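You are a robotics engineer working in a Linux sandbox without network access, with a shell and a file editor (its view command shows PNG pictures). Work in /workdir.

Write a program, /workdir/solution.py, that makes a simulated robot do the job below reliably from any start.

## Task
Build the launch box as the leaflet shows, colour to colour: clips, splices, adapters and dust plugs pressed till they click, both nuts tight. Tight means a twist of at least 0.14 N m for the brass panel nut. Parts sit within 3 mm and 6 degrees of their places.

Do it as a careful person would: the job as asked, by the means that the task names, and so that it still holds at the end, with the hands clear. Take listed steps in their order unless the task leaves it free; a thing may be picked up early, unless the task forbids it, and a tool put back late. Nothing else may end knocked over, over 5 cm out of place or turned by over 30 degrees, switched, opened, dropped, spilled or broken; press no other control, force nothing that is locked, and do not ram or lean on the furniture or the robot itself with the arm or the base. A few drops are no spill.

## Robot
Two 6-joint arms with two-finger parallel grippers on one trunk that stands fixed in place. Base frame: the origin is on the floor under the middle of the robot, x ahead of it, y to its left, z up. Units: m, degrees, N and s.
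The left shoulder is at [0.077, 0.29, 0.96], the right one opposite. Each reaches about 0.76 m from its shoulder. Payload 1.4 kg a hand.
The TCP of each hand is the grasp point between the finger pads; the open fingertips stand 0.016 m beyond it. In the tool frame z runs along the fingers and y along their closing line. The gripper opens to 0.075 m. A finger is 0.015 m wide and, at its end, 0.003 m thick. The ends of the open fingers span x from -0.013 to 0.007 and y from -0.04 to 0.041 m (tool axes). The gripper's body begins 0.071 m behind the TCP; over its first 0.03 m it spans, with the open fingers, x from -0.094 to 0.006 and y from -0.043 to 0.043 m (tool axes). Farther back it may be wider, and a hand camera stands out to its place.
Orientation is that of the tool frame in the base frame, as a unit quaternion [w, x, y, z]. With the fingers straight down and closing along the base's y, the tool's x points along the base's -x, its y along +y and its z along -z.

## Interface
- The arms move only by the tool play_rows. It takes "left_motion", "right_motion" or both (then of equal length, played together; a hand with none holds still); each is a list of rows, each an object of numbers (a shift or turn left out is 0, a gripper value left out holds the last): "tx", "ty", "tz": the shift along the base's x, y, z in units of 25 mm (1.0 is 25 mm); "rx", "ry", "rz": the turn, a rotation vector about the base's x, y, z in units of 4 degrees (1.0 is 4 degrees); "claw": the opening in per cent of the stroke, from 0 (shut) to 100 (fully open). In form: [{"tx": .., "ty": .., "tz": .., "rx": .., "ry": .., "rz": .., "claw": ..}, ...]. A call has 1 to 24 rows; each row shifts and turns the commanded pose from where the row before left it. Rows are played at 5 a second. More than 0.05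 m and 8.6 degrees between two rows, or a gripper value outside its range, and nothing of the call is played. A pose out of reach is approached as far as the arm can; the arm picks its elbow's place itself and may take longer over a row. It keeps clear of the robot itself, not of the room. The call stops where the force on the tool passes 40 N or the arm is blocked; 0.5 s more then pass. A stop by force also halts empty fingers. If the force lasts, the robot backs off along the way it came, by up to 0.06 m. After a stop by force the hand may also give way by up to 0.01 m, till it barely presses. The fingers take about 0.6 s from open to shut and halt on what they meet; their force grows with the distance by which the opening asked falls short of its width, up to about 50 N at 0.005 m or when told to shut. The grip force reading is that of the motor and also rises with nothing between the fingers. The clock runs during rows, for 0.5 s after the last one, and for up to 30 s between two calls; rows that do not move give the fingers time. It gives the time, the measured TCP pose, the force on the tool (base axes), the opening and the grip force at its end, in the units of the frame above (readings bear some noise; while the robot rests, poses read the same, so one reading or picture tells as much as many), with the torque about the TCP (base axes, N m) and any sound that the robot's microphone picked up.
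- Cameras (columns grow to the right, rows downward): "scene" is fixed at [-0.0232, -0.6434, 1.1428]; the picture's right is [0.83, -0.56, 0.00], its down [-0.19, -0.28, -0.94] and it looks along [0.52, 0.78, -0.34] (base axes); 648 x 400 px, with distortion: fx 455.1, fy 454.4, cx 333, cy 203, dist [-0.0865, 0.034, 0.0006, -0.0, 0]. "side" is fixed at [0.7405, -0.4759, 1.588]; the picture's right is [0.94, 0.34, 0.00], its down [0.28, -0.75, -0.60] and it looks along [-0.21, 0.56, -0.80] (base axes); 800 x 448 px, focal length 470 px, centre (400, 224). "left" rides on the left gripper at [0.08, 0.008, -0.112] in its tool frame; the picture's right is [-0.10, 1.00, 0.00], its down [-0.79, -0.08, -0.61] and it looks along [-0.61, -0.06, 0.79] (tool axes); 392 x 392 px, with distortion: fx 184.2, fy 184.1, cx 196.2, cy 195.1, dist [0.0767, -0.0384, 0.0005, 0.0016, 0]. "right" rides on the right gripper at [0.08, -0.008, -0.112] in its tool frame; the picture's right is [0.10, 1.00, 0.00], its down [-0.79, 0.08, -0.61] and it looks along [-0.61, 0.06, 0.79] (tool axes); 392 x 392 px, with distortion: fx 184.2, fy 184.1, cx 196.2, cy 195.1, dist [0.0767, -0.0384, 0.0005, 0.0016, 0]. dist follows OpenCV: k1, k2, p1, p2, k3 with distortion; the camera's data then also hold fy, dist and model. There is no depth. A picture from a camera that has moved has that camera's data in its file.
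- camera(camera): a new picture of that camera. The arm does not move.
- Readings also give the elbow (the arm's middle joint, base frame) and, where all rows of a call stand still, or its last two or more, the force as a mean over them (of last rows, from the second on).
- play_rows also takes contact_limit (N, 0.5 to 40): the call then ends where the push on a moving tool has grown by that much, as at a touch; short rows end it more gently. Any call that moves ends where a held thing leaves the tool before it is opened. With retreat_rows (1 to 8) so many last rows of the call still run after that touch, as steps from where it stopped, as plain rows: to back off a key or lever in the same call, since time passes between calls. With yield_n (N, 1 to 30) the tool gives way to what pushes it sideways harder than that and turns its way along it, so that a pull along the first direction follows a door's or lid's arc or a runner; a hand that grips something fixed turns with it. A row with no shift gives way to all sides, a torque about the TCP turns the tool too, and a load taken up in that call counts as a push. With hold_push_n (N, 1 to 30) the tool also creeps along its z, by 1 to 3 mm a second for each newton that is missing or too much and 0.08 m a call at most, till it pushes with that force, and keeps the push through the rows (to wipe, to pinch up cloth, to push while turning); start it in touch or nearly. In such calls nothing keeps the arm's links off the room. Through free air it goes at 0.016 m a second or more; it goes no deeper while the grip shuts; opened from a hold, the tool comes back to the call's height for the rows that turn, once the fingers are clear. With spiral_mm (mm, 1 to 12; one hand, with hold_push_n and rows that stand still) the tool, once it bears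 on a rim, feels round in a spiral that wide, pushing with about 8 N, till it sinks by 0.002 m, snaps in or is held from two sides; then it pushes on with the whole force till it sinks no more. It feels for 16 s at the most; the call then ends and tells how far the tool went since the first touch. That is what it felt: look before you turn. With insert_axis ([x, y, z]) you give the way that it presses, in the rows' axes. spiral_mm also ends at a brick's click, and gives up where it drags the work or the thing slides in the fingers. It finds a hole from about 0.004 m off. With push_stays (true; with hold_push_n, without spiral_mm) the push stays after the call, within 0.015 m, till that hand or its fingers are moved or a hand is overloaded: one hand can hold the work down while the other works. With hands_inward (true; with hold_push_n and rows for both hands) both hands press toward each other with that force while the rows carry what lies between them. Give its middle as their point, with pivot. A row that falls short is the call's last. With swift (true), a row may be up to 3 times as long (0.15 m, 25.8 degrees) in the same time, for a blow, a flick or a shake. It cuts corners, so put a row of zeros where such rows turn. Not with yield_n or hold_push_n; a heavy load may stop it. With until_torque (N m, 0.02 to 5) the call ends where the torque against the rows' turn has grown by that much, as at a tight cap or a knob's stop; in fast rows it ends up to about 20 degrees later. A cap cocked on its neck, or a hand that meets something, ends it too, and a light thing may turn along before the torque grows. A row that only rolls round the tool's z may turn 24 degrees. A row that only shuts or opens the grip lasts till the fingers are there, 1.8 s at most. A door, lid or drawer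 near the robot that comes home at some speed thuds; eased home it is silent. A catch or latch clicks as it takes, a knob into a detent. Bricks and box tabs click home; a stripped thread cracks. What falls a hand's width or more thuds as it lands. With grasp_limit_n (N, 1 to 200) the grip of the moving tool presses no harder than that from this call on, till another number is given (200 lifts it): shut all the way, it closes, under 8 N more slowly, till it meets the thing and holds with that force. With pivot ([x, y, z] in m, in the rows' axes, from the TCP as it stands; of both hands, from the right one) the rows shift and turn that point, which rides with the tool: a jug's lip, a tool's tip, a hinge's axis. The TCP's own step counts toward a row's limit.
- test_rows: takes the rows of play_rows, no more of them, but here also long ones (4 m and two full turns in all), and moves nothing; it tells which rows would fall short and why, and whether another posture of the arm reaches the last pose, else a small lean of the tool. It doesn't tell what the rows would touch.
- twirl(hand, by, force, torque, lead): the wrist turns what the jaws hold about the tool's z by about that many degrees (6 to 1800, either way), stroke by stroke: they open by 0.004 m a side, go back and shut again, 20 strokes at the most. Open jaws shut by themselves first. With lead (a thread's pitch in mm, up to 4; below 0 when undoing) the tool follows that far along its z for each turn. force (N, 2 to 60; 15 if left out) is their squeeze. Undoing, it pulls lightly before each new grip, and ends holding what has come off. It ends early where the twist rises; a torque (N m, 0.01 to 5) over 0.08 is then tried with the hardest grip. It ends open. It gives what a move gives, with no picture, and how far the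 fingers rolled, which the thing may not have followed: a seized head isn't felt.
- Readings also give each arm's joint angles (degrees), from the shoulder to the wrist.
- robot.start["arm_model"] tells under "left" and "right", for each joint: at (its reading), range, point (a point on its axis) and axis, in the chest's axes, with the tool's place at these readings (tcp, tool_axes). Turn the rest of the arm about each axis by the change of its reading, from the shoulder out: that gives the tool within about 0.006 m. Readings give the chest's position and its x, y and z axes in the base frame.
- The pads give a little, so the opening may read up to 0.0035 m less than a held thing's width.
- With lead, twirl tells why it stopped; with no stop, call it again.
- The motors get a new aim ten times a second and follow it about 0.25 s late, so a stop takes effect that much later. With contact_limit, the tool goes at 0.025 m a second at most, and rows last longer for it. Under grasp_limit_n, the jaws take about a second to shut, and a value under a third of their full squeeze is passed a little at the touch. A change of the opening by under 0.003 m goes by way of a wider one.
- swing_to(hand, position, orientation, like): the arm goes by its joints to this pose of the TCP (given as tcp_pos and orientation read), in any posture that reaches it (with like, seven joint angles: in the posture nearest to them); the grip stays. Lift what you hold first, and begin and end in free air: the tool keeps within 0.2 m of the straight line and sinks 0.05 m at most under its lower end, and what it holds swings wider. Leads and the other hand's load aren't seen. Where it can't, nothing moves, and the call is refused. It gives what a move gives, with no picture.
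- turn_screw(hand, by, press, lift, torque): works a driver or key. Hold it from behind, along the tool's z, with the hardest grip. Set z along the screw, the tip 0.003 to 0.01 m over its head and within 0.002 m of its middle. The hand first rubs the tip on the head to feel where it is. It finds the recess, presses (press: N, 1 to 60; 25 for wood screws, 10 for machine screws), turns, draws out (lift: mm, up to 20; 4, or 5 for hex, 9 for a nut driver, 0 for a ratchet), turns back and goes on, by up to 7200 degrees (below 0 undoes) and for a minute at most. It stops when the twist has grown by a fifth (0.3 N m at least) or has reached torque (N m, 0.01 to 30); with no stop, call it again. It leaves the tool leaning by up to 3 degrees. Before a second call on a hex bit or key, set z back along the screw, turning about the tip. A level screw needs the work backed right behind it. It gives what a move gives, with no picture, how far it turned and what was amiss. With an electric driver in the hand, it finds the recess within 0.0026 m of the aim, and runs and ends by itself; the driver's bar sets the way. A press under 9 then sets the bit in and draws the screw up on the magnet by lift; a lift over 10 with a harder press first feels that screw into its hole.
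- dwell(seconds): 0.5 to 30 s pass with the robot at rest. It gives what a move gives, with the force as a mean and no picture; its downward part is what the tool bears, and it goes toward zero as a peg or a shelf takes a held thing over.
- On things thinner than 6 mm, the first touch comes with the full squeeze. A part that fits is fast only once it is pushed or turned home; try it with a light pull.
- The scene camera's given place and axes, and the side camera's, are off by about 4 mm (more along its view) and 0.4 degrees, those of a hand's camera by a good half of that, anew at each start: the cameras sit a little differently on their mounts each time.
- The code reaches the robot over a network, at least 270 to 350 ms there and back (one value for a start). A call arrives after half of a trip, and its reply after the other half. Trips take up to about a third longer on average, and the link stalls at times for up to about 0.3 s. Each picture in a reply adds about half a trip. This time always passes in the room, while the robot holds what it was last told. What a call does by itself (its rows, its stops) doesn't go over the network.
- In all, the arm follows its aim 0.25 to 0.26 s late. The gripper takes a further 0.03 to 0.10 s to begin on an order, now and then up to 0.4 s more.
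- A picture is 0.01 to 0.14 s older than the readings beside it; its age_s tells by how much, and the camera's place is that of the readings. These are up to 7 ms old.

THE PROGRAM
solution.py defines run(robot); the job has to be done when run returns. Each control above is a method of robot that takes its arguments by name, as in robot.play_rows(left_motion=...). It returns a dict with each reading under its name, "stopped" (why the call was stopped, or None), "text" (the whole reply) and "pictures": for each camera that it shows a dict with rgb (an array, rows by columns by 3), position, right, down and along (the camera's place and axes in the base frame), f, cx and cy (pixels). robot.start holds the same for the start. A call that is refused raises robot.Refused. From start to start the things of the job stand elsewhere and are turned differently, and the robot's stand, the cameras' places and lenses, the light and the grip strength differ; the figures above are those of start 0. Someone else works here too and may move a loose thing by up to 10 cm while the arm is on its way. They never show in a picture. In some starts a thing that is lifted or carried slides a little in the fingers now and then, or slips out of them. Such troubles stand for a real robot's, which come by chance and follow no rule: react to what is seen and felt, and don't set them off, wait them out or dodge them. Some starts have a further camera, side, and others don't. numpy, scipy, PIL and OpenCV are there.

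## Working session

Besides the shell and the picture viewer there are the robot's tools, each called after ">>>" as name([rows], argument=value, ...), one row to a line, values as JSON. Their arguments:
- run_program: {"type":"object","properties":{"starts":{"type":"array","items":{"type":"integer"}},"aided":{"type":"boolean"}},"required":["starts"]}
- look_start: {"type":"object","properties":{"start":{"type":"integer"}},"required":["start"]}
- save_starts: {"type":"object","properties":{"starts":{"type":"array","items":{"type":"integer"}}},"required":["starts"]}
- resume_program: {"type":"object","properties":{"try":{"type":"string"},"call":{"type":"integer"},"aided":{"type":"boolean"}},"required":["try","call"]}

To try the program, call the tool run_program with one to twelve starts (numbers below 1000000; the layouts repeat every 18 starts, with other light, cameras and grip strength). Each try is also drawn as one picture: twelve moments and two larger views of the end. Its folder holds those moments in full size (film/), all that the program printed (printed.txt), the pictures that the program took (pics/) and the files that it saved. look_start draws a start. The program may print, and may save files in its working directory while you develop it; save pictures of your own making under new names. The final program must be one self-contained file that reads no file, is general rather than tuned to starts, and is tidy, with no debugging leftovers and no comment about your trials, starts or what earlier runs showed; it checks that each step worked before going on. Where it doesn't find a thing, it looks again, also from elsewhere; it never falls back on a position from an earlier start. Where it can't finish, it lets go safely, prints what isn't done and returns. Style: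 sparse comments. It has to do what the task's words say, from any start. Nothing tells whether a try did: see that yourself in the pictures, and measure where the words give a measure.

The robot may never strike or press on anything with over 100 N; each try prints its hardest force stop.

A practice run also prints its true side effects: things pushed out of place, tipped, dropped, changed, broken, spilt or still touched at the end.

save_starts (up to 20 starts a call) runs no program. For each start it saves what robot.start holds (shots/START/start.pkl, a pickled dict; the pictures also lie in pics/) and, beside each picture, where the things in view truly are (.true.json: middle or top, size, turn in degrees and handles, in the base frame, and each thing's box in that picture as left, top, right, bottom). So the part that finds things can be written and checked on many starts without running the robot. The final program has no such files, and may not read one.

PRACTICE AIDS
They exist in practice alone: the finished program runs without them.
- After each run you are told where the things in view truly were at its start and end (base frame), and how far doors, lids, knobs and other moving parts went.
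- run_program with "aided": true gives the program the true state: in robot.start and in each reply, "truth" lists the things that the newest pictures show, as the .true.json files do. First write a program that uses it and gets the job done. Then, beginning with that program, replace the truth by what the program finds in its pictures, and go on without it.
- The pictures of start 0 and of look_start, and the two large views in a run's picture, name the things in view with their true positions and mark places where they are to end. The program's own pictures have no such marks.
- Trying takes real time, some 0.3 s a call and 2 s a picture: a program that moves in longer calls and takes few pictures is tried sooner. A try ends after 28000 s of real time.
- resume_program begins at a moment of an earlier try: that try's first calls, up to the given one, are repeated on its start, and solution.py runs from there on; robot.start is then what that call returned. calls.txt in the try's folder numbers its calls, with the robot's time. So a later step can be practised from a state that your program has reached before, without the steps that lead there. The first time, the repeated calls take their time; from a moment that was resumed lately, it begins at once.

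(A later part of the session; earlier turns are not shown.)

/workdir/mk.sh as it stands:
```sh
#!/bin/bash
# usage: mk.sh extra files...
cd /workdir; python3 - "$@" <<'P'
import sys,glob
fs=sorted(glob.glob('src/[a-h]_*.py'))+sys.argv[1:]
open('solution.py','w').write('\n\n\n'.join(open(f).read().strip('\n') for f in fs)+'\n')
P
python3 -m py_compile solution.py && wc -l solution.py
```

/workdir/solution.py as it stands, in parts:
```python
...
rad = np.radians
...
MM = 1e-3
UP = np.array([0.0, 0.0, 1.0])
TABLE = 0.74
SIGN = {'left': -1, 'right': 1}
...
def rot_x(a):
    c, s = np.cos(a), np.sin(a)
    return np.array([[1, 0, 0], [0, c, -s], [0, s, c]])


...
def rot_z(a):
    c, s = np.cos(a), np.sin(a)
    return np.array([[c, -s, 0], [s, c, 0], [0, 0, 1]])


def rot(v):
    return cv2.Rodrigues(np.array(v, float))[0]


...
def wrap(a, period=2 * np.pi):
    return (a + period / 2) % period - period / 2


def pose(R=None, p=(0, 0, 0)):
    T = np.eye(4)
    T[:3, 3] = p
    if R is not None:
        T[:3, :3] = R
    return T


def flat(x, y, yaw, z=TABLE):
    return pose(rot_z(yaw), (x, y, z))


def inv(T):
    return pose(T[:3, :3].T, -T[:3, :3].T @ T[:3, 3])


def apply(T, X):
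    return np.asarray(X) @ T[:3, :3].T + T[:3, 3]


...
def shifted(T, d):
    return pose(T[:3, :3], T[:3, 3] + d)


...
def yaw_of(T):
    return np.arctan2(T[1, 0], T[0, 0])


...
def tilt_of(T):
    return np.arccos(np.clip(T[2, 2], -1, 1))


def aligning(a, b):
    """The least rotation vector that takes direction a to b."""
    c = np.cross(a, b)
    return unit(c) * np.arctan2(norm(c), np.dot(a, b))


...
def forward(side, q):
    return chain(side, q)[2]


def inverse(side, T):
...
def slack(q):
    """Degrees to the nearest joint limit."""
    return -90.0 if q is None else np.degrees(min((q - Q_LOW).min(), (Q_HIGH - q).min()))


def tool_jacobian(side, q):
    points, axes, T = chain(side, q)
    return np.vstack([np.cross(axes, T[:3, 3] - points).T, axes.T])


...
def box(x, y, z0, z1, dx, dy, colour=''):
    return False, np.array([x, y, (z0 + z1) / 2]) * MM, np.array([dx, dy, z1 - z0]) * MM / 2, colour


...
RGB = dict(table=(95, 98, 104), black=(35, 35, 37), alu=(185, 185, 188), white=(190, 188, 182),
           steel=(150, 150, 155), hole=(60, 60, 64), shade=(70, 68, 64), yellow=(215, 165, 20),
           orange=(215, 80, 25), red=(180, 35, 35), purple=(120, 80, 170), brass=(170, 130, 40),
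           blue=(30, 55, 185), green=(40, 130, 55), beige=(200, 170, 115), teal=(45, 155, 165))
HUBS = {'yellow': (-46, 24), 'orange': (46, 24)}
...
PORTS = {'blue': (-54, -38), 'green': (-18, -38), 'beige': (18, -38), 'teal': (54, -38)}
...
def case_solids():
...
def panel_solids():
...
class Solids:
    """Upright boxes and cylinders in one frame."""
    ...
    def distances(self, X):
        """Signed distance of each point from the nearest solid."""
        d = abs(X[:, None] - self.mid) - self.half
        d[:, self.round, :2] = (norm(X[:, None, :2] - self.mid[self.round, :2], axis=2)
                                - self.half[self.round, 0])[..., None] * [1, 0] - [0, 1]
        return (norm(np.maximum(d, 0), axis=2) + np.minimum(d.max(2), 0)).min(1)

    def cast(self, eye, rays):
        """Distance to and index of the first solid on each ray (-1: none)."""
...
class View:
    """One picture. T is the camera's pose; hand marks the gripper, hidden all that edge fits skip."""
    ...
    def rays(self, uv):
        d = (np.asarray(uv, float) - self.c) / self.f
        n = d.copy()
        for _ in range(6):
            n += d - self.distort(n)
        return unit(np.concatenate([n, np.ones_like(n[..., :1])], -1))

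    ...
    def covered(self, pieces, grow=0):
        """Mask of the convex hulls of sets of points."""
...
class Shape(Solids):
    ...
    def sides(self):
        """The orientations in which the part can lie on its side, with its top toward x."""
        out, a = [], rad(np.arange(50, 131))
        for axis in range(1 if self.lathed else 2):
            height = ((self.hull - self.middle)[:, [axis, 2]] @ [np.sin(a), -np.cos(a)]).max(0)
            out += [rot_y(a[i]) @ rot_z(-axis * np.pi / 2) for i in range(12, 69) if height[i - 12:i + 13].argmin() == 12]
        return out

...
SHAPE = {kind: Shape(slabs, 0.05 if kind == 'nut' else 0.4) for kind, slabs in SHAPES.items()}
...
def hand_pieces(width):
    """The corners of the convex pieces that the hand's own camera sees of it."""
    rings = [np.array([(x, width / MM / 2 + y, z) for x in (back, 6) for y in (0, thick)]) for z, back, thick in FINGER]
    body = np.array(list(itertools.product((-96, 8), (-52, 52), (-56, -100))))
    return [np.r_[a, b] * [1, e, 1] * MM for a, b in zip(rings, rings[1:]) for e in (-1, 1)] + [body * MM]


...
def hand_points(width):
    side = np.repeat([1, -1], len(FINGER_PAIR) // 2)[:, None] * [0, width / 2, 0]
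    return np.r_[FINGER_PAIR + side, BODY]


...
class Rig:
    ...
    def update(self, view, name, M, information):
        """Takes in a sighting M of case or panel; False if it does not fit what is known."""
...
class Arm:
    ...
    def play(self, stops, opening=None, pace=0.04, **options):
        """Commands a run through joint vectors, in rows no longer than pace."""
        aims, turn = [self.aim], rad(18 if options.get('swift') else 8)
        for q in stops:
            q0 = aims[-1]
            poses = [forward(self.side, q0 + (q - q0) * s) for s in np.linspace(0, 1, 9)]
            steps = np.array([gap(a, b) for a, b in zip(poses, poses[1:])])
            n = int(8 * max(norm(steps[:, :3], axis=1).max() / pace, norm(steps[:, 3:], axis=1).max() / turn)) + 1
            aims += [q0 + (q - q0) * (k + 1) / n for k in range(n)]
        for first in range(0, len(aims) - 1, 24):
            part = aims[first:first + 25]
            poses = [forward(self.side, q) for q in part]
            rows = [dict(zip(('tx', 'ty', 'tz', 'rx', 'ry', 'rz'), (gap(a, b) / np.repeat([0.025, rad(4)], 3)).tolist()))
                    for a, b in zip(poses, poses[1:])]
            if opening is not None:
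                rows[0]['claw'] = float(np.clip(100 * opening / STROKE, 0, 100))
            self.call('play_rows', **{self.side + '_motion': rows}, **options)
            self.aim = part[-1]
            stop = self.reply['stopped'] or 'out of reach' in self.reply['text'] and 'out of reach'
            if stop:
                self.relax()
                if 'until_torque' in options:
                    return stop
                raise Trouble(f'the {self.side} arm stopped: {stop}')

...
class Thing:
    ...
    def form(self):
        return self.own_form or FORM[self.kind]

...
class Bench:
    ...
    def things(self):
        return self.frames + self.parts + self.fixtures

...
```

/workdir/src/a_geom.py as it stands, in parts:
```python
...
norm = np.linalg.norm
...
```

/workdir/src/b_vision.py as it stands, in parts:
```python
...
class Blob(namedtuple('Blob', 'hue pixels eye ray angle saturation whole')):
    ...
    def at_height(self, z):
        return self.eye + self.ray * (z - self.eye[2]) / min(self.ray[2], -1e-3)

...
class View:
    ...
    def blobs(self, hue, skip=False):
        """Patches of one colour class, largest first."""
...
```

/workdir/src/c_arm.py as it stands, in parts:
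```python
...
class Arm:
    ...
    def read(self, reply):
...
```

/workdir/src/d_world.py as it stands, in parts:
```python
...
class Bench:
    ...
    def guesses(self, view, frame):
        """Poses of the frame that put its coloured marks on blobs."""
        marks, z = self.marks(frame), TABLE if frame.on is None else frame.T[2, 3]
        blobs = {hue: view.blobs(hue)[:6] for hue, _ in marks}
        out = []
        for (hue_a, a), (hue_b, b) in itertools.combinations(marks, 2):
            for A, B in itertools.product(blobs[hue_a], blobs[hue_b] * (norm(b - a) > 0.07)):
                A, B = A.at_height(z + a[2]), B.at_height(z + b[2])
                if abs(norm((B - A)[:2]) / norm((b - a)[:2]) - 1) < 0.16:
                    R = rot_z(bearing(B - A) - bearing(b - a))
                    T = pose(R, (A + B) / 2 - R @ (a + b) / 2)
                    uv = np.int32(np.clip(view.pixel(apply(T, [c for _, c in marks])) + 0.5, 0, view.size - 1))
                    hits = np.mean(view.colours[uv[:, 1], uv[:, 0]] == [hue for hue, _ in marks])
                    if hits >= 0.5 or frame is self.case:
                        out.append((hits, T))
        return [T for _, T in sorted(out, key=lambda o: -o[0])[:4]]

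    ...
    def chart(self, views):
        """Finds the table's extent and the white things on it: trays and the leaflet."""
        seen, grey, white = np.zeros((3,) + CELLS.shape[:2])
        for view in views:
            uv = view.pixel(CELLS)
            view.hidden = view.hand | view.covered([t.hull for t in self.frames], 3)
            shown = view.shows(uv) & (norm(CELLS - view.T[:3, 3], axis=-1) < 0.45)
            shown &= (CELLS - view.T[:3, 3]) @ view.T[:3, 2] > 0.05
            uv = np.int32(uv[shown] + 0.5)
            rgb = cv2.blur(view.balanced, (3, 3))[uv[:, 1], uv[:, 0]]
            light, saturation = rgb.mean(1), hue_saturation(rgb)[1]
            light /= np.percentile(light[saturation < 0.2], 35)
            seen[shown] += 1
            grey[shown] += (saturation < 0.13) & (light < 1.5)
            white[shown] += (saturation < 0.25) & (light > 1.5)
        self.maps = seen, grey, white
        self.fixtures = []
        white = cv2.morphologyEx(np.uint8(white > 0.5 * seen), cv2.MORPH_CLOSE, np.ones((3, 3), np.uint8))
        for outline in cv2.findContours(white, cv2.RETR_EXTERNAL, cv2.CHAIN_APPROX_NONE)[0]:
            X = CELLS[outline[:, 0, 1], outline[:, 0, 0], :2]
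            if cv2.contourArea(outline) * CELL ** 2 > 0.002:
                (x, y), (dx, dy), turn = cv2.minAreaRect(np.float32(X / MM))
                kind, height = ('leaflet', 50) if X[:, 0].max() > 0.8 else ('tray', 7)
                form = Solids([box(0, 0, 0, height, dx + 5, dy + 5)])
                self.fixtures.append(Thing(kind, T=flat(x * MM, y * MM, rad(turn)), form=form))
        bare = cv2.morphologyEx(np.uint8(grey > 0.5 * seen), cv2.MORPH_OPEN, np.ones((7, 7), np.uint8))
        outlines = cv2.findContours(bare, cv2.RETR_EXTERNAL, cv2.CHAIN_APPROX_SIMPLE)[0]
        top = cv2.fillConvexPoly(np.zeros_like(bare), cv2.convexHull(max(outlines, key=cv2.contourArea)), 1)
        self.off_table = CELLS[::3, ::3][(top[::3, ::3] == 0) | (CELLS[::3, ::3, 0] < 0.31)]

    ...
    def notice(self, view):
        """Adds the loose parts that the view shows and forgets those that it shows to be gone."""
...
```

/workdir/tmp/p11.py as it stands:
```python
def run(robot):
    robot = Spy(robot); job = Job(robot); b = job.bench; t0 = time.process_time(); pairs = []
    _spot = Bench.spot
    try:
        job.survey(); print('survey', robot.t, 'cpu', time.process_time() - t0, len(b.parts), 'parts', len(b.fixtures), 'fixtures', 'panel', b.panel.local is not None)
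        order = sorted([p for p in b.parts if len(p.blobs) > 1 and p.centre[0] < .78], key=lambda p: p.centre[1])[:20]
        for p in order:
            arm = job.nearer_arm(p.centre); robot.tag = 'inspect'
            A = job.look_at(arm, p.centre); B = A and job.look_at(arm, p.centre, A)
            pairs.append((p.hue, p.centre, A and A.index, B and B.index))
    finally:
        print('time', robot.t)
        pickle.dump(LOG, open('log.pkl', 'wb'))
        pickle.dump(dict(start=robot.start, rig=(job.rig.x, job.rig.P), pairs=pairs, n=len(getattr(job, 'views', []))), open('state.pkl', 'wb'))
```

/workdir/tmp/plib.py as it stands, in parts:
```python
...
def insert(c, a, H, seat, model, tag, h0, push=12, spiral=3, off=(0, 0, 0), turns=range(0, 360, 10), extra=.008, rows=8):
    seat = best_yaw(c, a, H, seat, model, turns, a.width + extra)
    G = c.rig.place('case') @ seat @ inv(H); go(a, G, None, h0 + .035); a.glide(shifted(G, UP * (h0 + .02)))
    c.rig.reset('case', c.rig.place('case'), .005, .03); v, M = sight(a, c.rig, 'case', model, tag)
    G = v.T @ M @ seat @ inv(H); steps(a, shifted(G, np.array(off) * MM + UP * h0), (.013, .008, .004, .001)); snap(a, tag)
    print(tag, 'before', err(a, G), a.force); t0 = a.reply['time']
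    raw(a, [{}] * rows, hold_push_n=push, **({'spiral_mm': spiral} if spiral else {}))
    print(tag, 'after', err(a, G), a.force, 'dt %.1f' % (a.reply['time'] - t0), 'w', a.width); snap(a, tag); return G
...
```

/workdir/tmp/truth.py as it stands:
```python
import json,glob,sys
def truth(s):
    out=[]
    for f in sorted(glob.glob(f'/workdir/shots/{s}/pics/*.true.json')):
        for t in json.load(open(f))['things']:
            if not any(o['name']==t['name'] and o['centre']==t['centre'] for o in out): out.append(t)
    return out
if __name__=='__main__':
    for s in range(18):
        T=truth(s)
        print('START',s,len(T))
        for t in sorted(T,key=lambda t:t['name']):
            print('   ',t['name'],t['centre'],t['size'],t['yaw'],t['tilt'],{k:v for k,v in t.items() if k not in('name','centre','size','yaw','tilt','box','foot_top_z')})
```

```bash
cd /workdir; python3 - <<'P'
import re
p='src/d_world.py'; s=open(p).read()
s=s.replace("""            for A, B in itertools.product(blobs[hue_a], blobs[hue_b] * (norm(b - a) > 0.07)):
                A, B = A.at_height(z + a[2]), B.at_height(z + b[2])
                if abs(norm((B - A)[:2]) / norm((b - a)[:2]) - 1) < 0.16:""","""            for A, B in itertools.product(blobs[hue_a], blobs[hue_b]):
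                A, B = A.at_height(z + a[2]), B.at_height(z + b[2])
                if norm(b - a) > 0.07 and abs(norm((B - A)[:2]) / norm((b - a)[:2]) - 1) < 0.16:""")
open(p,'w').write(s)
p='src/g_job.py'; s=open(p).read()
s=s.replace("""        for view in views:
            bench.notice(view) if False else None
""","")
open(p,'w').write(s)
P
python3 tmp/truth.py | head -40; python3 - <<'P'
import pickle
s=pickle.load(open('/workdir/shots/0/start.pkl','rb'))
for k,v in s.items():
    if k=='pictures':
        for c,p in v.items(): print(c,{a:(b if a!='rgb' else b.shape) for a,b in p.items()})
    else: print(k,str(v)[:200])
P
```

```text
START 0 16
    beige dust plug [0.655, -0.247, 0.75] [0.013, 0.011, 0.021] 67.0 0 {}
    beige panel adapter [0.7, 0.007, 0.753] [0.022, 0.011, 0.026] 86.0 0 {}
    blue dust plug [0.393, 0.051, 0.75] [0.013, 0.011, 0.021] -171.0 0 {}
    blue panel adapter [0.708, -0.075, 0.753] [0.022, 0.011, 0.026] 51.0 0 {}
    brass panel nut [0.469, -0.077, 0.749] [0.022, 0.022, 0.018] -30.0 0 {}
    brass panel nut [0.392, -0.131, 0.749] [0.022, 0.022, 0.018] -114.0 0 {}
    green dust plug [0.417, -0.323, 0.75] [0.013, 0.011, 0.021] 64.0 0 {}
    green panel adapter [0.471, 0.137, 0.753] [0.022, 0.011, 0.026] 31.0 0 {}
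    hub clip [0.38, 0.238, 0.746] [0.024, 0.024, 0.012] 68.0 0 {}
    hub clip [0.39, 0.155, 0.746] [0.024, 0.024, 0.012] -101.0 0 {}
    launch case [0.587, 0.083, 0.769] [0.206, 0.136, 0.058] -80.0 0 {}
    mechanical splice [0.399, -0.186, 0.743] [0.038, 0.006, 0.007] 56.0 0 {}
    mechanical splice [0.444, 0.084, 0.743] [0.038, 0.006, 0.007] 27.0 0 {}
    orange launch spool [0.405, 0.473, 0.753] [0.056, 0.056, 0.026] -49.0 0 {}
    port panel [0.585, 0.349, 0.754] [0.198, 0.128, 0.029] -135.0 0 {}
    yellow launch spool [0.39, 0.32, 0.753] [0.056, 0.056, 0.026] 154.0 0 {}
START 1 16
    beige dust plug [0.412, -0.292, 0.75] [0.013, 0.011, 0.021] -34.0 0 {}
    beige panel adapter [0.674, -0.019, 0.753] [0.022, 0.011, 0.026] -133.0 0 {}
    blue dust plug [0.426, -0.163, 0.756] [0.013, 0.011, 0.021] 89.0 0 {}
    blue panel adapter [0.593, -0.229, 0.753] [0.022, 0.011, 0.026] 48.0 0 {}
    brass panel nut [0.406, 0.138, 0.749] [0.022, 0.022, 0.018] 123.0 0 {}
    brass panel nut [0.668, -0.1, 0.749] [0.022, 0.022, 0.018] -178.0 0 {}
    green dust plug [0.32, -0.119, 0.75] [0.013, 0.011, 0.021] 140.0 0 {}
    green panel adapter [0.606, -0.058, 0.753] [0.022, 0.011, 0.026] 171.0 0 {}
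    hub clip [0.428, 0.423, 0.746] [0.024, 0.024, 0.012] 132.0 0 {}
    hub clip [0.41, -0.25, 0.746] [0.024, 0.024, 0.012] 173.0 0 {}
    launch case [0.562, 0.121, 0.769] [0.206, 0.136, 0.058] 5.0 0 {}
    mechanical splice [0.339, -0.022, 0.743] [0.038, 0.006, 0.007] -53.0 0 {}
    mechanical splice [0.369, -0.16, 0.743] [0.038, 0.006, 0.007] 84.0 0 {}
    orange launch spool [0.362, 0.275, 0.753] [0.056, 0.056, 0.026] -56.0 0 {}
    port panel [0.527, 0.296, 0.754] [0.198, 0.128, 0.029] -176.0 0 {}
    yellow launch spool [0.547, 0.462, 0.753] [0.056, 0.056, 0.026] -111.0 0 {}
START 2 16
    beige dust plug [0.395, -0.366, 0.75] [0.013, 0.011, 0.021] 57.0 0 {}
    beige panel adapter [0.365, -0.244, 0.753] [0.022, 0.011, 0.026] 136.0 0 {}
    blue dust plug [0.637, -0.216, 0.75] [0.013, 0.011, 0.021] -139.0 0 {}
    blue panel adapter [0.392, -0.319, 0.753] [0.022, 0.011, 0.026] 72.0 0 {}
    brass panel nut [0.615, -0.097, 0.749] [0.022, 0.022, 0.018] 140.0 0 {}
stopped None
text time: 0.0
left_tcp_pos: [0.3033, 0.1376, 1.0196]
left_orientation: [-0.001, 0.001, 1.0, -0.005]
left_force: [1.0, 1.0, 0.0]
left_torque: [0.01, -0.02, -0.05]
left_grip_width: 0.075
left_grip_force: 0.
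time 0.0
left_tcp_pos [0.3033, 0.1376, 1.0196]
left_orientation [-0.001, 0.001, 1.0, -0.005]
left_force [1.0, 1.0, 0.0]
left_torque [0.01, -0.02, -0.05]
left_grip_width 0.075
left_grip_force 0.0
left_joint angles [29.3, 13.3, 0.0, 80.7, 85.8, 89.6, 29.1]
left_elbow [0.1302, 0.261, 1.2171]
right_tcp_pos [0.3144, -0.1083, 0.9682]
right_orientation [0.0, -0.003, 1.0, 0.005]
right_force [-0.4, -0.5, 0.7]
right_torque [0.0, 0.01, 0.0]
right_grip_width 0.075
right_grip_force 0.1
right_joint angles [32.5, 17.8, 0.0, 86.5, 75.3, 89.5, 32.2]
right_elbow [0.145, -0.246, 1.2111]
chest position [-0.0001, 0.0001, 0.96]
chest axes [[1.0, 0.0, 0.0], [0.0, 1.0, 0.0], [0.0, 0.0, 1.0]]
scene {'position': array([-0.0232, -0.6434,  1.1428]), 'right': array([ 0.8315, -0.5555,  0.    ]), 'down': array([-0.19  , -0.2844, -0.9397]), 'along': array([ 0.522 ,  0.7814, -0.342 ]), 'f': 455.1, 'cx': 333.0, 'cy': 203.0, 'fy': 454.4, 'dist': array([-0.0865,  0.034 ,  0.0006, -0.    ,  0.    ]), 'model': 'radial', 'age_s': 0.101, 'rgb': (400, 648, 3)}
right {'position': array([ 0.2347, -0.1177,  1.0803]), 'right': array([-0.101 ,  0.9948,  0.0107]), 'down': array([0.7863, 0.0733, 0.6135]), 'along': array([ 0.6096,  0.0704, -0.7896]), 'f': 184.2, 'cx': 196.2, 'cy': 195.1, 'fy': 184.1, 'dist': array([ 0.0767, -0.0384,  0.0005,  0.0016,  0.    ]), 'model': 'radial', 'age_s': 0.044, 'rgb': (392, 392, 3)}
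left {'position': array([0.2239, 0.1469, 1.1319]), 'right': array([ 0.1008,  0.9948, -0.0081]), 'down': array([ 0.7873, -0.0747,  0.612 ]), 'along': array([ 0.6082, -0.068 , -0.7908]), 'f': 184.2, 'cx': 196.2, 'cy': 195.1, 'fy': 184.1, 'dist': array([ 0.0767, -0.0384,  0.0005,  0.0016,  0.    ]), 'model': 'radial', 'age_s': 0.026, 'rgb': (392, 392, 3)}
side {'position': array([ 0.7405, -0.4759,  1.588 ]), 'right': array([0.939 , 0.3439, 0.    ]), 'down': array([ 0.2756, -0.7526, -0.598 ]), 'along': array([-0.2057,  0.5616, -0.8015]), 'f': 470.0, 'cx': 400.0, 'cy': 224.0, 'age_s': 0.086, 'rgb': (448, 800, 3)}
arm_model {'left': {'at': [29.25, 13.3, 0.0, 80.71, 85.82, 89.56, 29.1], 'range': [[-148.0, 173.0], [-88.0, 118.0], [0.0, 0.0], [2.0, 175.0], [-88.0, 88.0], [2.0, 178.0], [-118.0, 118.0]], 'point': [[0.06, 0.3,Traceback (most recent call last):
  File "/workdir/tmp/truth.py", line 13, in <module>
    print('   ',t['name'],t['centre'],t['size'],t['yaw'],t['tilt'],{k:v for k,v in t.items() if k not in('name','centre','size','yaw','tilt','box','foot_top_z')})
    ~~~~~^^^^^^^^^^^^^^^^^^^^^^^^^^^^^^^^^^^^^^^^^^^^^^^^^^^^^^^^^^^^^^^^^^^^^^^^^^^^^^^^^^^^^^^^^^^^^^^^^^^^^^^^^^^^^^^^^^^^^^^^^^^^^^^^^^^^^^^^^^^^^^^^^^^^^^^^^
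BrokenPipeError: [Errno 32] Broken pipe
```

```bash
cd /workdir; cat > tmp/fake.py <<'P'
"""Kinematic stand-in for logic tests: python3 tmp/fake.py START [seed]"""
import sys, pickle, time, importlib.util, os
import numpy as np, cv2
sys.path.insert(0, '/workdir/tmp')
from truth import truth
spec = importlib.util.spec_from_file_location('S', os.environ.get('SOL', '/workdir/solution.py')); S = importlib.util.module_from_spec(spec); sys.modules['S'] = S; spec.loader.exec_module(S)
from S import pose, rot, rot_x, rot_y, rot_z, inv, apply, forward, inverse, rad, norm, unit, UP, MM, TABLE, SIGN, flat, Rotation, shifted, tilt_of, yaw_of, wrap
KIND = {'plug': 'plug', 'adapter': 'adapter', 'nut': 'nut', 'clip': 'clip', 'splice': 'splice', 'spool': 'spool', 'case': 'case', 'panel': 'panel'}
COL = dict(nut='brass', clip='red', splice='purple')
WIDTH = dict(spool=55, clip=23, nut=20.7)
class Th:
    def __init__(s, kind, colour, T, form=None):
        s.kind, s.colour, s.local, s.on = kind, colour, T, None; s.form = form or (S.Solids(S.case_solids()) if kind == 'case' else S.Solids(S.panel_solids()) if kind == 'panel' else S.SHAPE[kind]); s.fast = False; s.turn = 0
    @property
    def T(s): return s.local if s.on is None else s.on.T @ s.local
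class FArm:
    def __init__(s, side, q, rng):
        s.side, s.q, s.aim, s.w, s.held = side, q.copy(), q.copy(), .075, None; s.off = rng.normal(0, 1, 6) * rad([.4, .5, .6, 2, 1, 2]); s.cmd = forward(side, q); s.tz = 0
    @property
    def T(s): return forward(s.side, s.q + s.off)
class Fake:
    class Refused(Exception): pass
    def __init__(s, n, seed=0):
        s.rng = rng = np.random.default_rng(n * 100 + seed); st = pickle.load(open(f'/workdir/shots/{n % 18}/start.pkl', 'rb')); s.t = 0; s.pics = 0; s.heard = ''
        s.things = []
        for t in truth(n % 18):
            kind = KIND.get(t['name'].split()[-1])
            if not kind: continue
            th = Th(kind, COL.get(kind, t['name'].split()[0]), None); R = rot_z(rad(t['yaw'])); c = np.array(t['centre'])
            if t['tilt'] > 60 and kind in ('adapter', 'plug', 'nut'): R = R @ th.form.sides()[0]
            th.local = pose(R, np.r_[c[:2], TABLE - (th.form.hull @ R.T)[:, 2].min()] - (R @ th.form.middle) * [1, 1, 0]); s.things.append(th)
        s.case, s.panel = [next(t for t in s.things if t.kind == k) for k in ('case', 'panel')]
        for kind, colour in (('adapter', 'teal'), ('plug', 'teal'), ('tray', 'white')):
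            if any(t.kind == kind and t.colour == colour for t in s.things): continue
            while True:
                p = np.array([rng.uniform(.36, .66), rng.uniform(-.38, .1), TABLE])
                if min(t.form.distances(apply(inv(t.T), p[None]))[0] for t in s.things) > (.08 if kind == 'tray' else .05): break
            s.things.append(Th(kind, colour, flat(p[0], p[1], rng.uniform(-3, 3)), S.Solids([S.box(0, 0, 0, 6, 70, 70, 'white')]) if kind == 'tray' else None))
        s.arms = {}; s.cam = {}; s.pic0 = st['pictures']
        for h in ('left', 'right'):
            j, e = st[h + '_joint angles'], SIGN[h]; q = rad([e * j[0], j[1], j[3], j[4], e * (j[5] - 90), e * j[6]]); s.arms[h] = FArm(h, q, rng); s.cam[h] = inv(forward(h, q)) @ S.View(st['pictures'][h]).T
        v = S.View(st['pictures']['left']); s.rays = {h: S.View(st['pictures'][h]).rays(np.stack(np.meshgrid(np.arange(392), np.arange(392)), -1).reshape(-1, 2)) for h in s.arms}
        s.start = s.reply(); s.start['pictures'] = st['pictures']; s.events = []
    def reply(s, stopped=None):
        r = dict(stopped=stopped, text=s.heard, time=s.t); s.heard = ''
        for h, a in s.arms.items():
            T = forward(h, a.q); *xyz, w = Rotation.from_matrix(T[:3, :3]).as_quat(); d = np.degrees(a.q); e = SIGN[h]
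            r.update({h + '_tcp_pos': T[:3, 3].round(4).tolist(), h + '_orientation': np.round([w, *xyz], 3).tolist(), h + '_force': [0, 0, 0], h + '_torque': [0, 0, a.tz], h + '_grip_width': round(a.w, 4), h + '_grip_force': 0,
                      h + '_joint angles': np.round([e * d[0], d[1], 0, d[2], d[3], 90 + e * d[4], e * d[5]], 1).tolist()})
        return r
    def seats(s, th):
        k = th.kind
        if k in ('spool', 'clip'): return [(s.case, flat(x * MM, y * MM, 0, z * MM), e * MM, t * MM) for c, (x, y) in S.HUBS.items() for z, e, t in [(4, 23.2, 2) if k == 'spool' else (30.5, 7.8, 1.1)]]
        if k == 'splice': return [(s.case, flat(x * MM, y * MM, 0, .0165), .003, .0019) for x, y in S.CRADLES]
        if k == 'panel': return [(s.case, flat(0, 0, 0, .05), .008, .0012)]
        if k == 'nut': return [(s.case, flat(x * MM, y * MM, 0, .0525), .0055, .0015) for x, y in S.STUDS]
        if k in ('adapter', 'plug'): return [(s.panel, flat(x * MM, y * MM, 0, z * MM), e * MM, .001) for x, y in S.PORTS.values() for z, e in [(-9, 11) if k == 'adapter' else (9, 7.6)]]
        return []
    def support(s, th, T, pushed=False):
        """height by which th at T must rise; the seat it is in"""
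        for f, L, entry, tol in s.seats(th):
            D = inv(f.T @ L) @ T; d = norm(D[:2, 3]); yaw = 0 if th.kind in ('spool', 'clip', 'nut') else abs(wrap(yaw_of(D), 2 * np.pi if th.kind == 'panel' else np.pi))
            if d < .008 and D[2, 3] < entry + .02:
                inside = getattr(th, 'inside', False) and D[2, 3] < entry
                if inside or d < tol and yaw < rad(.8 if th.kind == 'panel' else 5) and tilt_of(D) < rad(7):
                    stop = 0 if pushed or th.fast or th.kind in ('spool', 'panel') else .002
                    if th.kind == 'nut': stop = .005 - th.turn / 360 * MM
                    th.inside = D[2, 3] < entry - .0003
                    return stop - D[2, 3], (f, L)
                return entry - D[2, 3], None
        th.inside = False
        return TABLE - apply(T, th.form.hull)[:, 2].min(), None
    def step(s, a, aim, pushed=False):
        a.aim = aim; fr = S.FRICTION; off = -rad([0, .2, 0, .05, 0, 0]); q0 = a.q.copy(); q = np.clip(a.q, aim - off - fr, aim - off + fr)
        q = q + (q != a.q) * s.rng.normal(0, 1, 6) * S.SCATTER * .7; a.q = q
        th = a.held
        if th:
            if th.kind == 'nut' and th.inside_flag:
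                dz = -np.degrees(wrap(yaw_of(a.T) - yaw_of(forward(a.side, q0 + a.off)))); th.turn = min(1830, th.turn + dz); a.tz = .33 if th.turn >= 1830 else .05
                if th.turn > 200: th.fast = True
            if th.fast:
                D = th.T[2, 3] - (a.T @ a.grip)[2, 3]
                if th.kind != 'nut' or D < 0: a.q[1] += D / S.tool_jacobian(a.side, a.q)[2, 1]
                if th.kind == 'nut': th.local[2, 3] = .0575 - th.turn / 360 * MM
                return
            for _ in range(2):
                up, seat = s.support(th, a.T @ a.grip, pushed)
                if up > 0: a.q[1] += up / S.tool_jacobian(a.side, a.q)[2, 1]
            th.on = None; th.local = a.T @ a.grip; th.inside_flag = bool(seat) and th.inside
            if seat and th.inside and (pushed and up > -1e-4 and th.kind not in ('spool', 'panel', 'nut') or th.kind == 'nut' and th.turn > 200): s.fit(th, seat); s.heard = 'heard: snap' * (th.kind != 'nut')
        X = apply(a.T, S.hand_points(a.w)[::2])
        if X[:, 2].min() < TABLE - .001: s.event('hand in table %.1f' % ((TABLE - X[:, 2].min()) * 1e3))
        for t in s.things:
            if t is not th:
                Y = apply(inv(t.T), X); Y = Y[norm(Y - t.form.middle, axis=1) < t.form.radius]
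                if len(Y) and t.form.distances(Y).min() < -.001: s.event(f'hand in {t.colour} {t.kind}')
    def event(s, e):
        if not s.events or s.events[-1] != e: print('   [fake] %.0f' % s.t, e)
        s.events.append(e)
    def fit(s, th, seat):
        f, L = seat; th.on = f; th.local = L @ pose(rot_z(yaw_of(inv(f.T) @ th.T) * 0 if th.kind != 'splice' else 0)); th.fast = th.kind not in ('spool', 'panel'); s.event(f'fitted {th.colour} {th.kind}')
    def claw(s, a, w):
        if a.held and w > a.w + .001:
            th = a.held; a.held = None; a.tz = 0
            if not th.fast:
                up, seat = s.support(th, th.T)
                if seat and (th.kind in ('spool', 'panel')): s.fit(th, seat)
                elif seat: T = th.T; th.on = seat[0]; th.local = seat[1] @ pose(p=UP * (.005 - th.turn / 360 * MM if th.kind == 'nut' else .002))
                else:
                    T = th.T
                    if -up > .006: s.event(f'dropped {th.kind} from {-up * 1e3:.0f}')
                    Rs = [np.eye(3)] + (th.form.sides() if th.kind in S.SHAPE else []) + [rot_x(np.pi)]; Rs += [R @ rot_z(np.pi) for R in Rs]
                    R0 = max(Rs, key=lambda R: R[2] @ T[2, :3]) if not (th.kind in S.SHAPE and th.form.lathed and 50 < np.degrees(tilt_of(T)) < 130) else T[:3, :3]
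                    R = rot(S.aligning(T[:3, :3] @ R0[2], UP)) @ T[:3, :3]; c = apply(T, th.form.middle); th.local = pose(R, c - R @ th.form.middle); th.local[2, 3] += TABLE - apply(th.local, th.form.hull)[:, 2].min()
        if a.held: return
        if w < a.w:
            best = None
            pad = np.array([(x, y, z) for x in (-.004, 0, .004) for z in (.004, .009, .0145) for y in np.linspace(-a.w / 2, a.w / 2, 120)])
            for th in s.things:
                hit = th.form.distances(apply(inv(th.T) @ a.T, pad)) < 0
                if hit.any() and (best is None or th.form.radius < best[0].form.radius): best = th, pad[hit, 1].min(), pad[hit, 1].max()
            if best and best[2] - best[1] > w:
                th, lo, hi = best; a.w = hi - lo; a.held = th; a.grip = shifted(inv(a.T) @ th.T, [0, -(lo + hi) / 2, 0]); th.inside_flag = th.on is not None; th.inside = th.on is not None; return
        a.w = w
    def play_rows(s, left_motion=None, right_motion=None, swift=False, hold_push_n=None, until_torque=None, **kw):
        a, rows = (s.arms['left'], left_motion) if left_motion else (s.arms['right'], right_motion); s.t += .85 + .2 * len(rows); assert len(rows) <= 24
        for r in rows:
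            d = np.array([r.get(k, 0) for k in ('tx', 'ty', 'tz', 'rx', 'ry', 'rz')]) * np.repeat([.025, rad(4)], 3); k = 3 if swift else 1
            if norm(d[:3]) > .05 * k or norm(d[3:]) > rad(8.6) * k: raise s.Refused('row too long')
        for r in rows:
            d = np.array([r.get(k, 0) for k in ('tx', 'ty', 'tz', 'rx', 'ry', 'rz')]) * np.repeat([.025, rad(4)], 3); a.cmd = pose(rot(d[3:]) @ a.cmd[:3, :3], a.cmd[:3, 3] + d[:3])
            if 'claw' in r: s.claw(a, r['claw'] / 100 * .075)
            q = inverse(a.side, a.cmd)
            if S.slack(q) < -.01: s.heard = 'out of reach'; return s.reply()
            s.step(a, q)
            if until_torque and a.tz > .3 and not getattr(a, 'tight', 0): a.tight = 1; return s.reply('torque')
        a.tight = 0
        if hold_push_n:
            for _ in range(12): a.cmd = shifted(a.cmd, -UP * .002); s.step(a, inverse(a.side, a.cmd), True)
        return s.reply()
    def swing_to(s, hand, position, orientation, like):
        a = s.arms[hand]; w, *xyz = orientation; a.cmd = pose(Rotation.from_quat([*xyz, w]).as_matrix(), position); s.t += 1.5; q = inverse(hand, a.cmd)
        if q is None: raise s.Refused('no')
        for x in np.linspace(a.aim, q, 5)[1:]: s.step(a, x)
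        return s.reply()
    def dwell(s, seconds): s.t += seconds; return s.reply()
    def camera(s, camera):
        a = s.arms[camera]; C = a.T @ s.cam[camera]; eye = C[:3, 3]; rays = s.rays[camera] @ C[:3, :3].T; s.t += .55; s.pics += 1
        depth = np.where(rays[:, 2] < -1e-3, (TABLE - eye[2]) / np.minimum(rays[:, 2], -1e-3), 9); X = eye + rays * depth[:, None]
        on = (X[:, 0] > .3) & (X[:, 0] < .9) & (abs(X[:, 1] - .12) < .62); img = np.where(on[:, None], np.array(S.RGB['table'], float), np.array([70., 90, 130])); depth[~on] = 9
        for th in s.things:
            T = th.T; c = apply(T, th.form.middle) - eye; i = np.flatnonzero(c @ c - (rays @ c) ** 2 < th.form.radius ** 2)
            if not len(i): continue
            e, r = apply(inv(T), eye), rays[i] @ T[:3, :3]; d, k = th.form.cast(e, r); m = d < depth[i]; i, d, k, r = i[m], d[m], k[m], r[m]
            col = np.array([S.RGB.get(x[3]) or dict(dark=np.array(S.RGB.get(th.colour, (0, 0, 0))) * .35, light=(200, 200, 205)).get(x[3], S.RGB.get(th.colour)) if x[3] != 'none' else (60, 60, 62) for x in th.form.solids], float)
            P = (e + r * d[:, None] - th.form.mid[k]) / th.form.half[k]; n = np.where(abs(P) > .9999, np.sign(P), 0); side = th.form.round[k] & (n[:, 2] == 0); n[side, :2] = P[side, :2]
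            img[i] = col[k] * (.6 + .42 * (n @ T[2, :3]).clip(0, 1) ** 2)[:, None]; depth[i] = d
        img = img.reshape(392, 392, 3); pic = dict(s.pic0[camera]); R = forward(camera, a.q) @ s.cam[camera]
        pic.update(position=R[:3, 3].round(4), right=R[:3, 0].round(4), down=R[:3, 1].round(4), along=R[:3, 2].round(4)); v = S.View.__new__(S.View); v.f = np.array([pic['f'], pic['fy']]); v.c = np.array([pic['cx'], pic['cy']]); v.k = pic['dist']; v.T = C; v.hidden = np.zeros((392, 392), bool)
        img[v.covered([apply(a.T, X) for X in S.hand_pieces(a.w + .001)])] = 40
        pic['rgb'] = np.uint8(np.clip(cv2.GaussianBlur(img, (5, 5), .8) + s.rng.normal(0, 1.5, img.shape), 0, 255)); s.last = pic['rgb']
        return dict(pictures={camera: pic})
if __name__ == '__main__':
    n = int(sys.argv[1]); os.makedirs(f'/tmp/fake{n}', exist_ok=True); os.chdir(f'/tmp/fake{n}'); r = Fake(n, int(sys.argv[2]) if len(sys.argv) > 2 else 0); t0 = time.time()
    try: S.run(r)
    finally:
        print('FAKE', n, 'sim %.0f' % r.t, 'real %.0f' % (time.time() - t0), 'pics', r.pics, 'fitted', sum(t.on is not None for t in r.things), 'tight', [t.turn >= 1830 for t in r.things if t.kind == 'nut'], 'hits', sorted({e for e in r.events if not e.startswith('fitted') and 'table' not in e}))
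P
./mk.sh tmp/dev.py tmp/p11.py; time python3 tmp/fake.py 0 2>&1 | tail -20
```

```text
1501 solution.py
  ! 79 play_rows None ['']
  ! 81 play_rows None ['']
  ! 83 play_rows None ['']
  ! 84 play_rows None ['']
  ! 85 play_rows None ['']
  ! 87 play_rows None ['']
  ! 89 play_rows None ['']
  ! 91 play_rows None ['']
  ! 93 play_rows None ['']
  ! 95 play_rows None ['']
  ! 97 play_rows None ['']
  ! 99 play_rows None ['']
  ! 101 play_rows None ['']
  ! 103 play_rows None ['']
  ! 105 play_rows None ['']
  ! 107 play_rows None ['']
  ! 109 play_rows None ['']
  ! 111 play_rows None ['']
time 176.3500000000001
FAKE 0 sim 177 real 10 pics 53 fitted 0 tight [False, False] hits []
real	0m11.323s
user	0m20.045s
sys	0m0.391s
```

```bash
cd /workdir; sed -i "s/return \[l for l in r\['text'\].split('\\\\n') if not l/return [l for l in r['text'].split('\\\\n') if l and not l/" tmp/dev.py; ./mk.sh tmp/dev.py tmp/p11.py; export OMP_NUM_THREADS=1 OPENBLAS_NUM_THREADS=1; for s in 0 3 9 13; do python3 tmp/fake.py $s 2>&1 | tail -8; done
```

```text
1501 solution.py
survey 86.24999999999997 cpu 6.319283834 16 parts 1 fixtures panel True
time 176.3500000000001
FAKE 0 sim 177 real 10 pics 53 fitted 0 tight [False, False] hits []
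survey 83.6 cpu 5.570723762 14 parts 1 fixtures panel True
time 151.49999999999997
FAKE 3 sim 152 real 8 pics 44 fitted 0 tight [False, False] hits []
survey 81.74999999999996 cpu 6.056954687999999 16 parts 1 fixtures panel True
time 150.25000000000006
FAKE 9 sim 151 real 9 pics 44 fitted 0 tight [False, False] hits []
survey 82.79999999999997 cpu 5.253562805 16 parts 1 fixtures panel True
time 167.45000000000005
FAKE 13 sim 168 real 9 pics 52 fitted 0 tight [False, False] hits []
```

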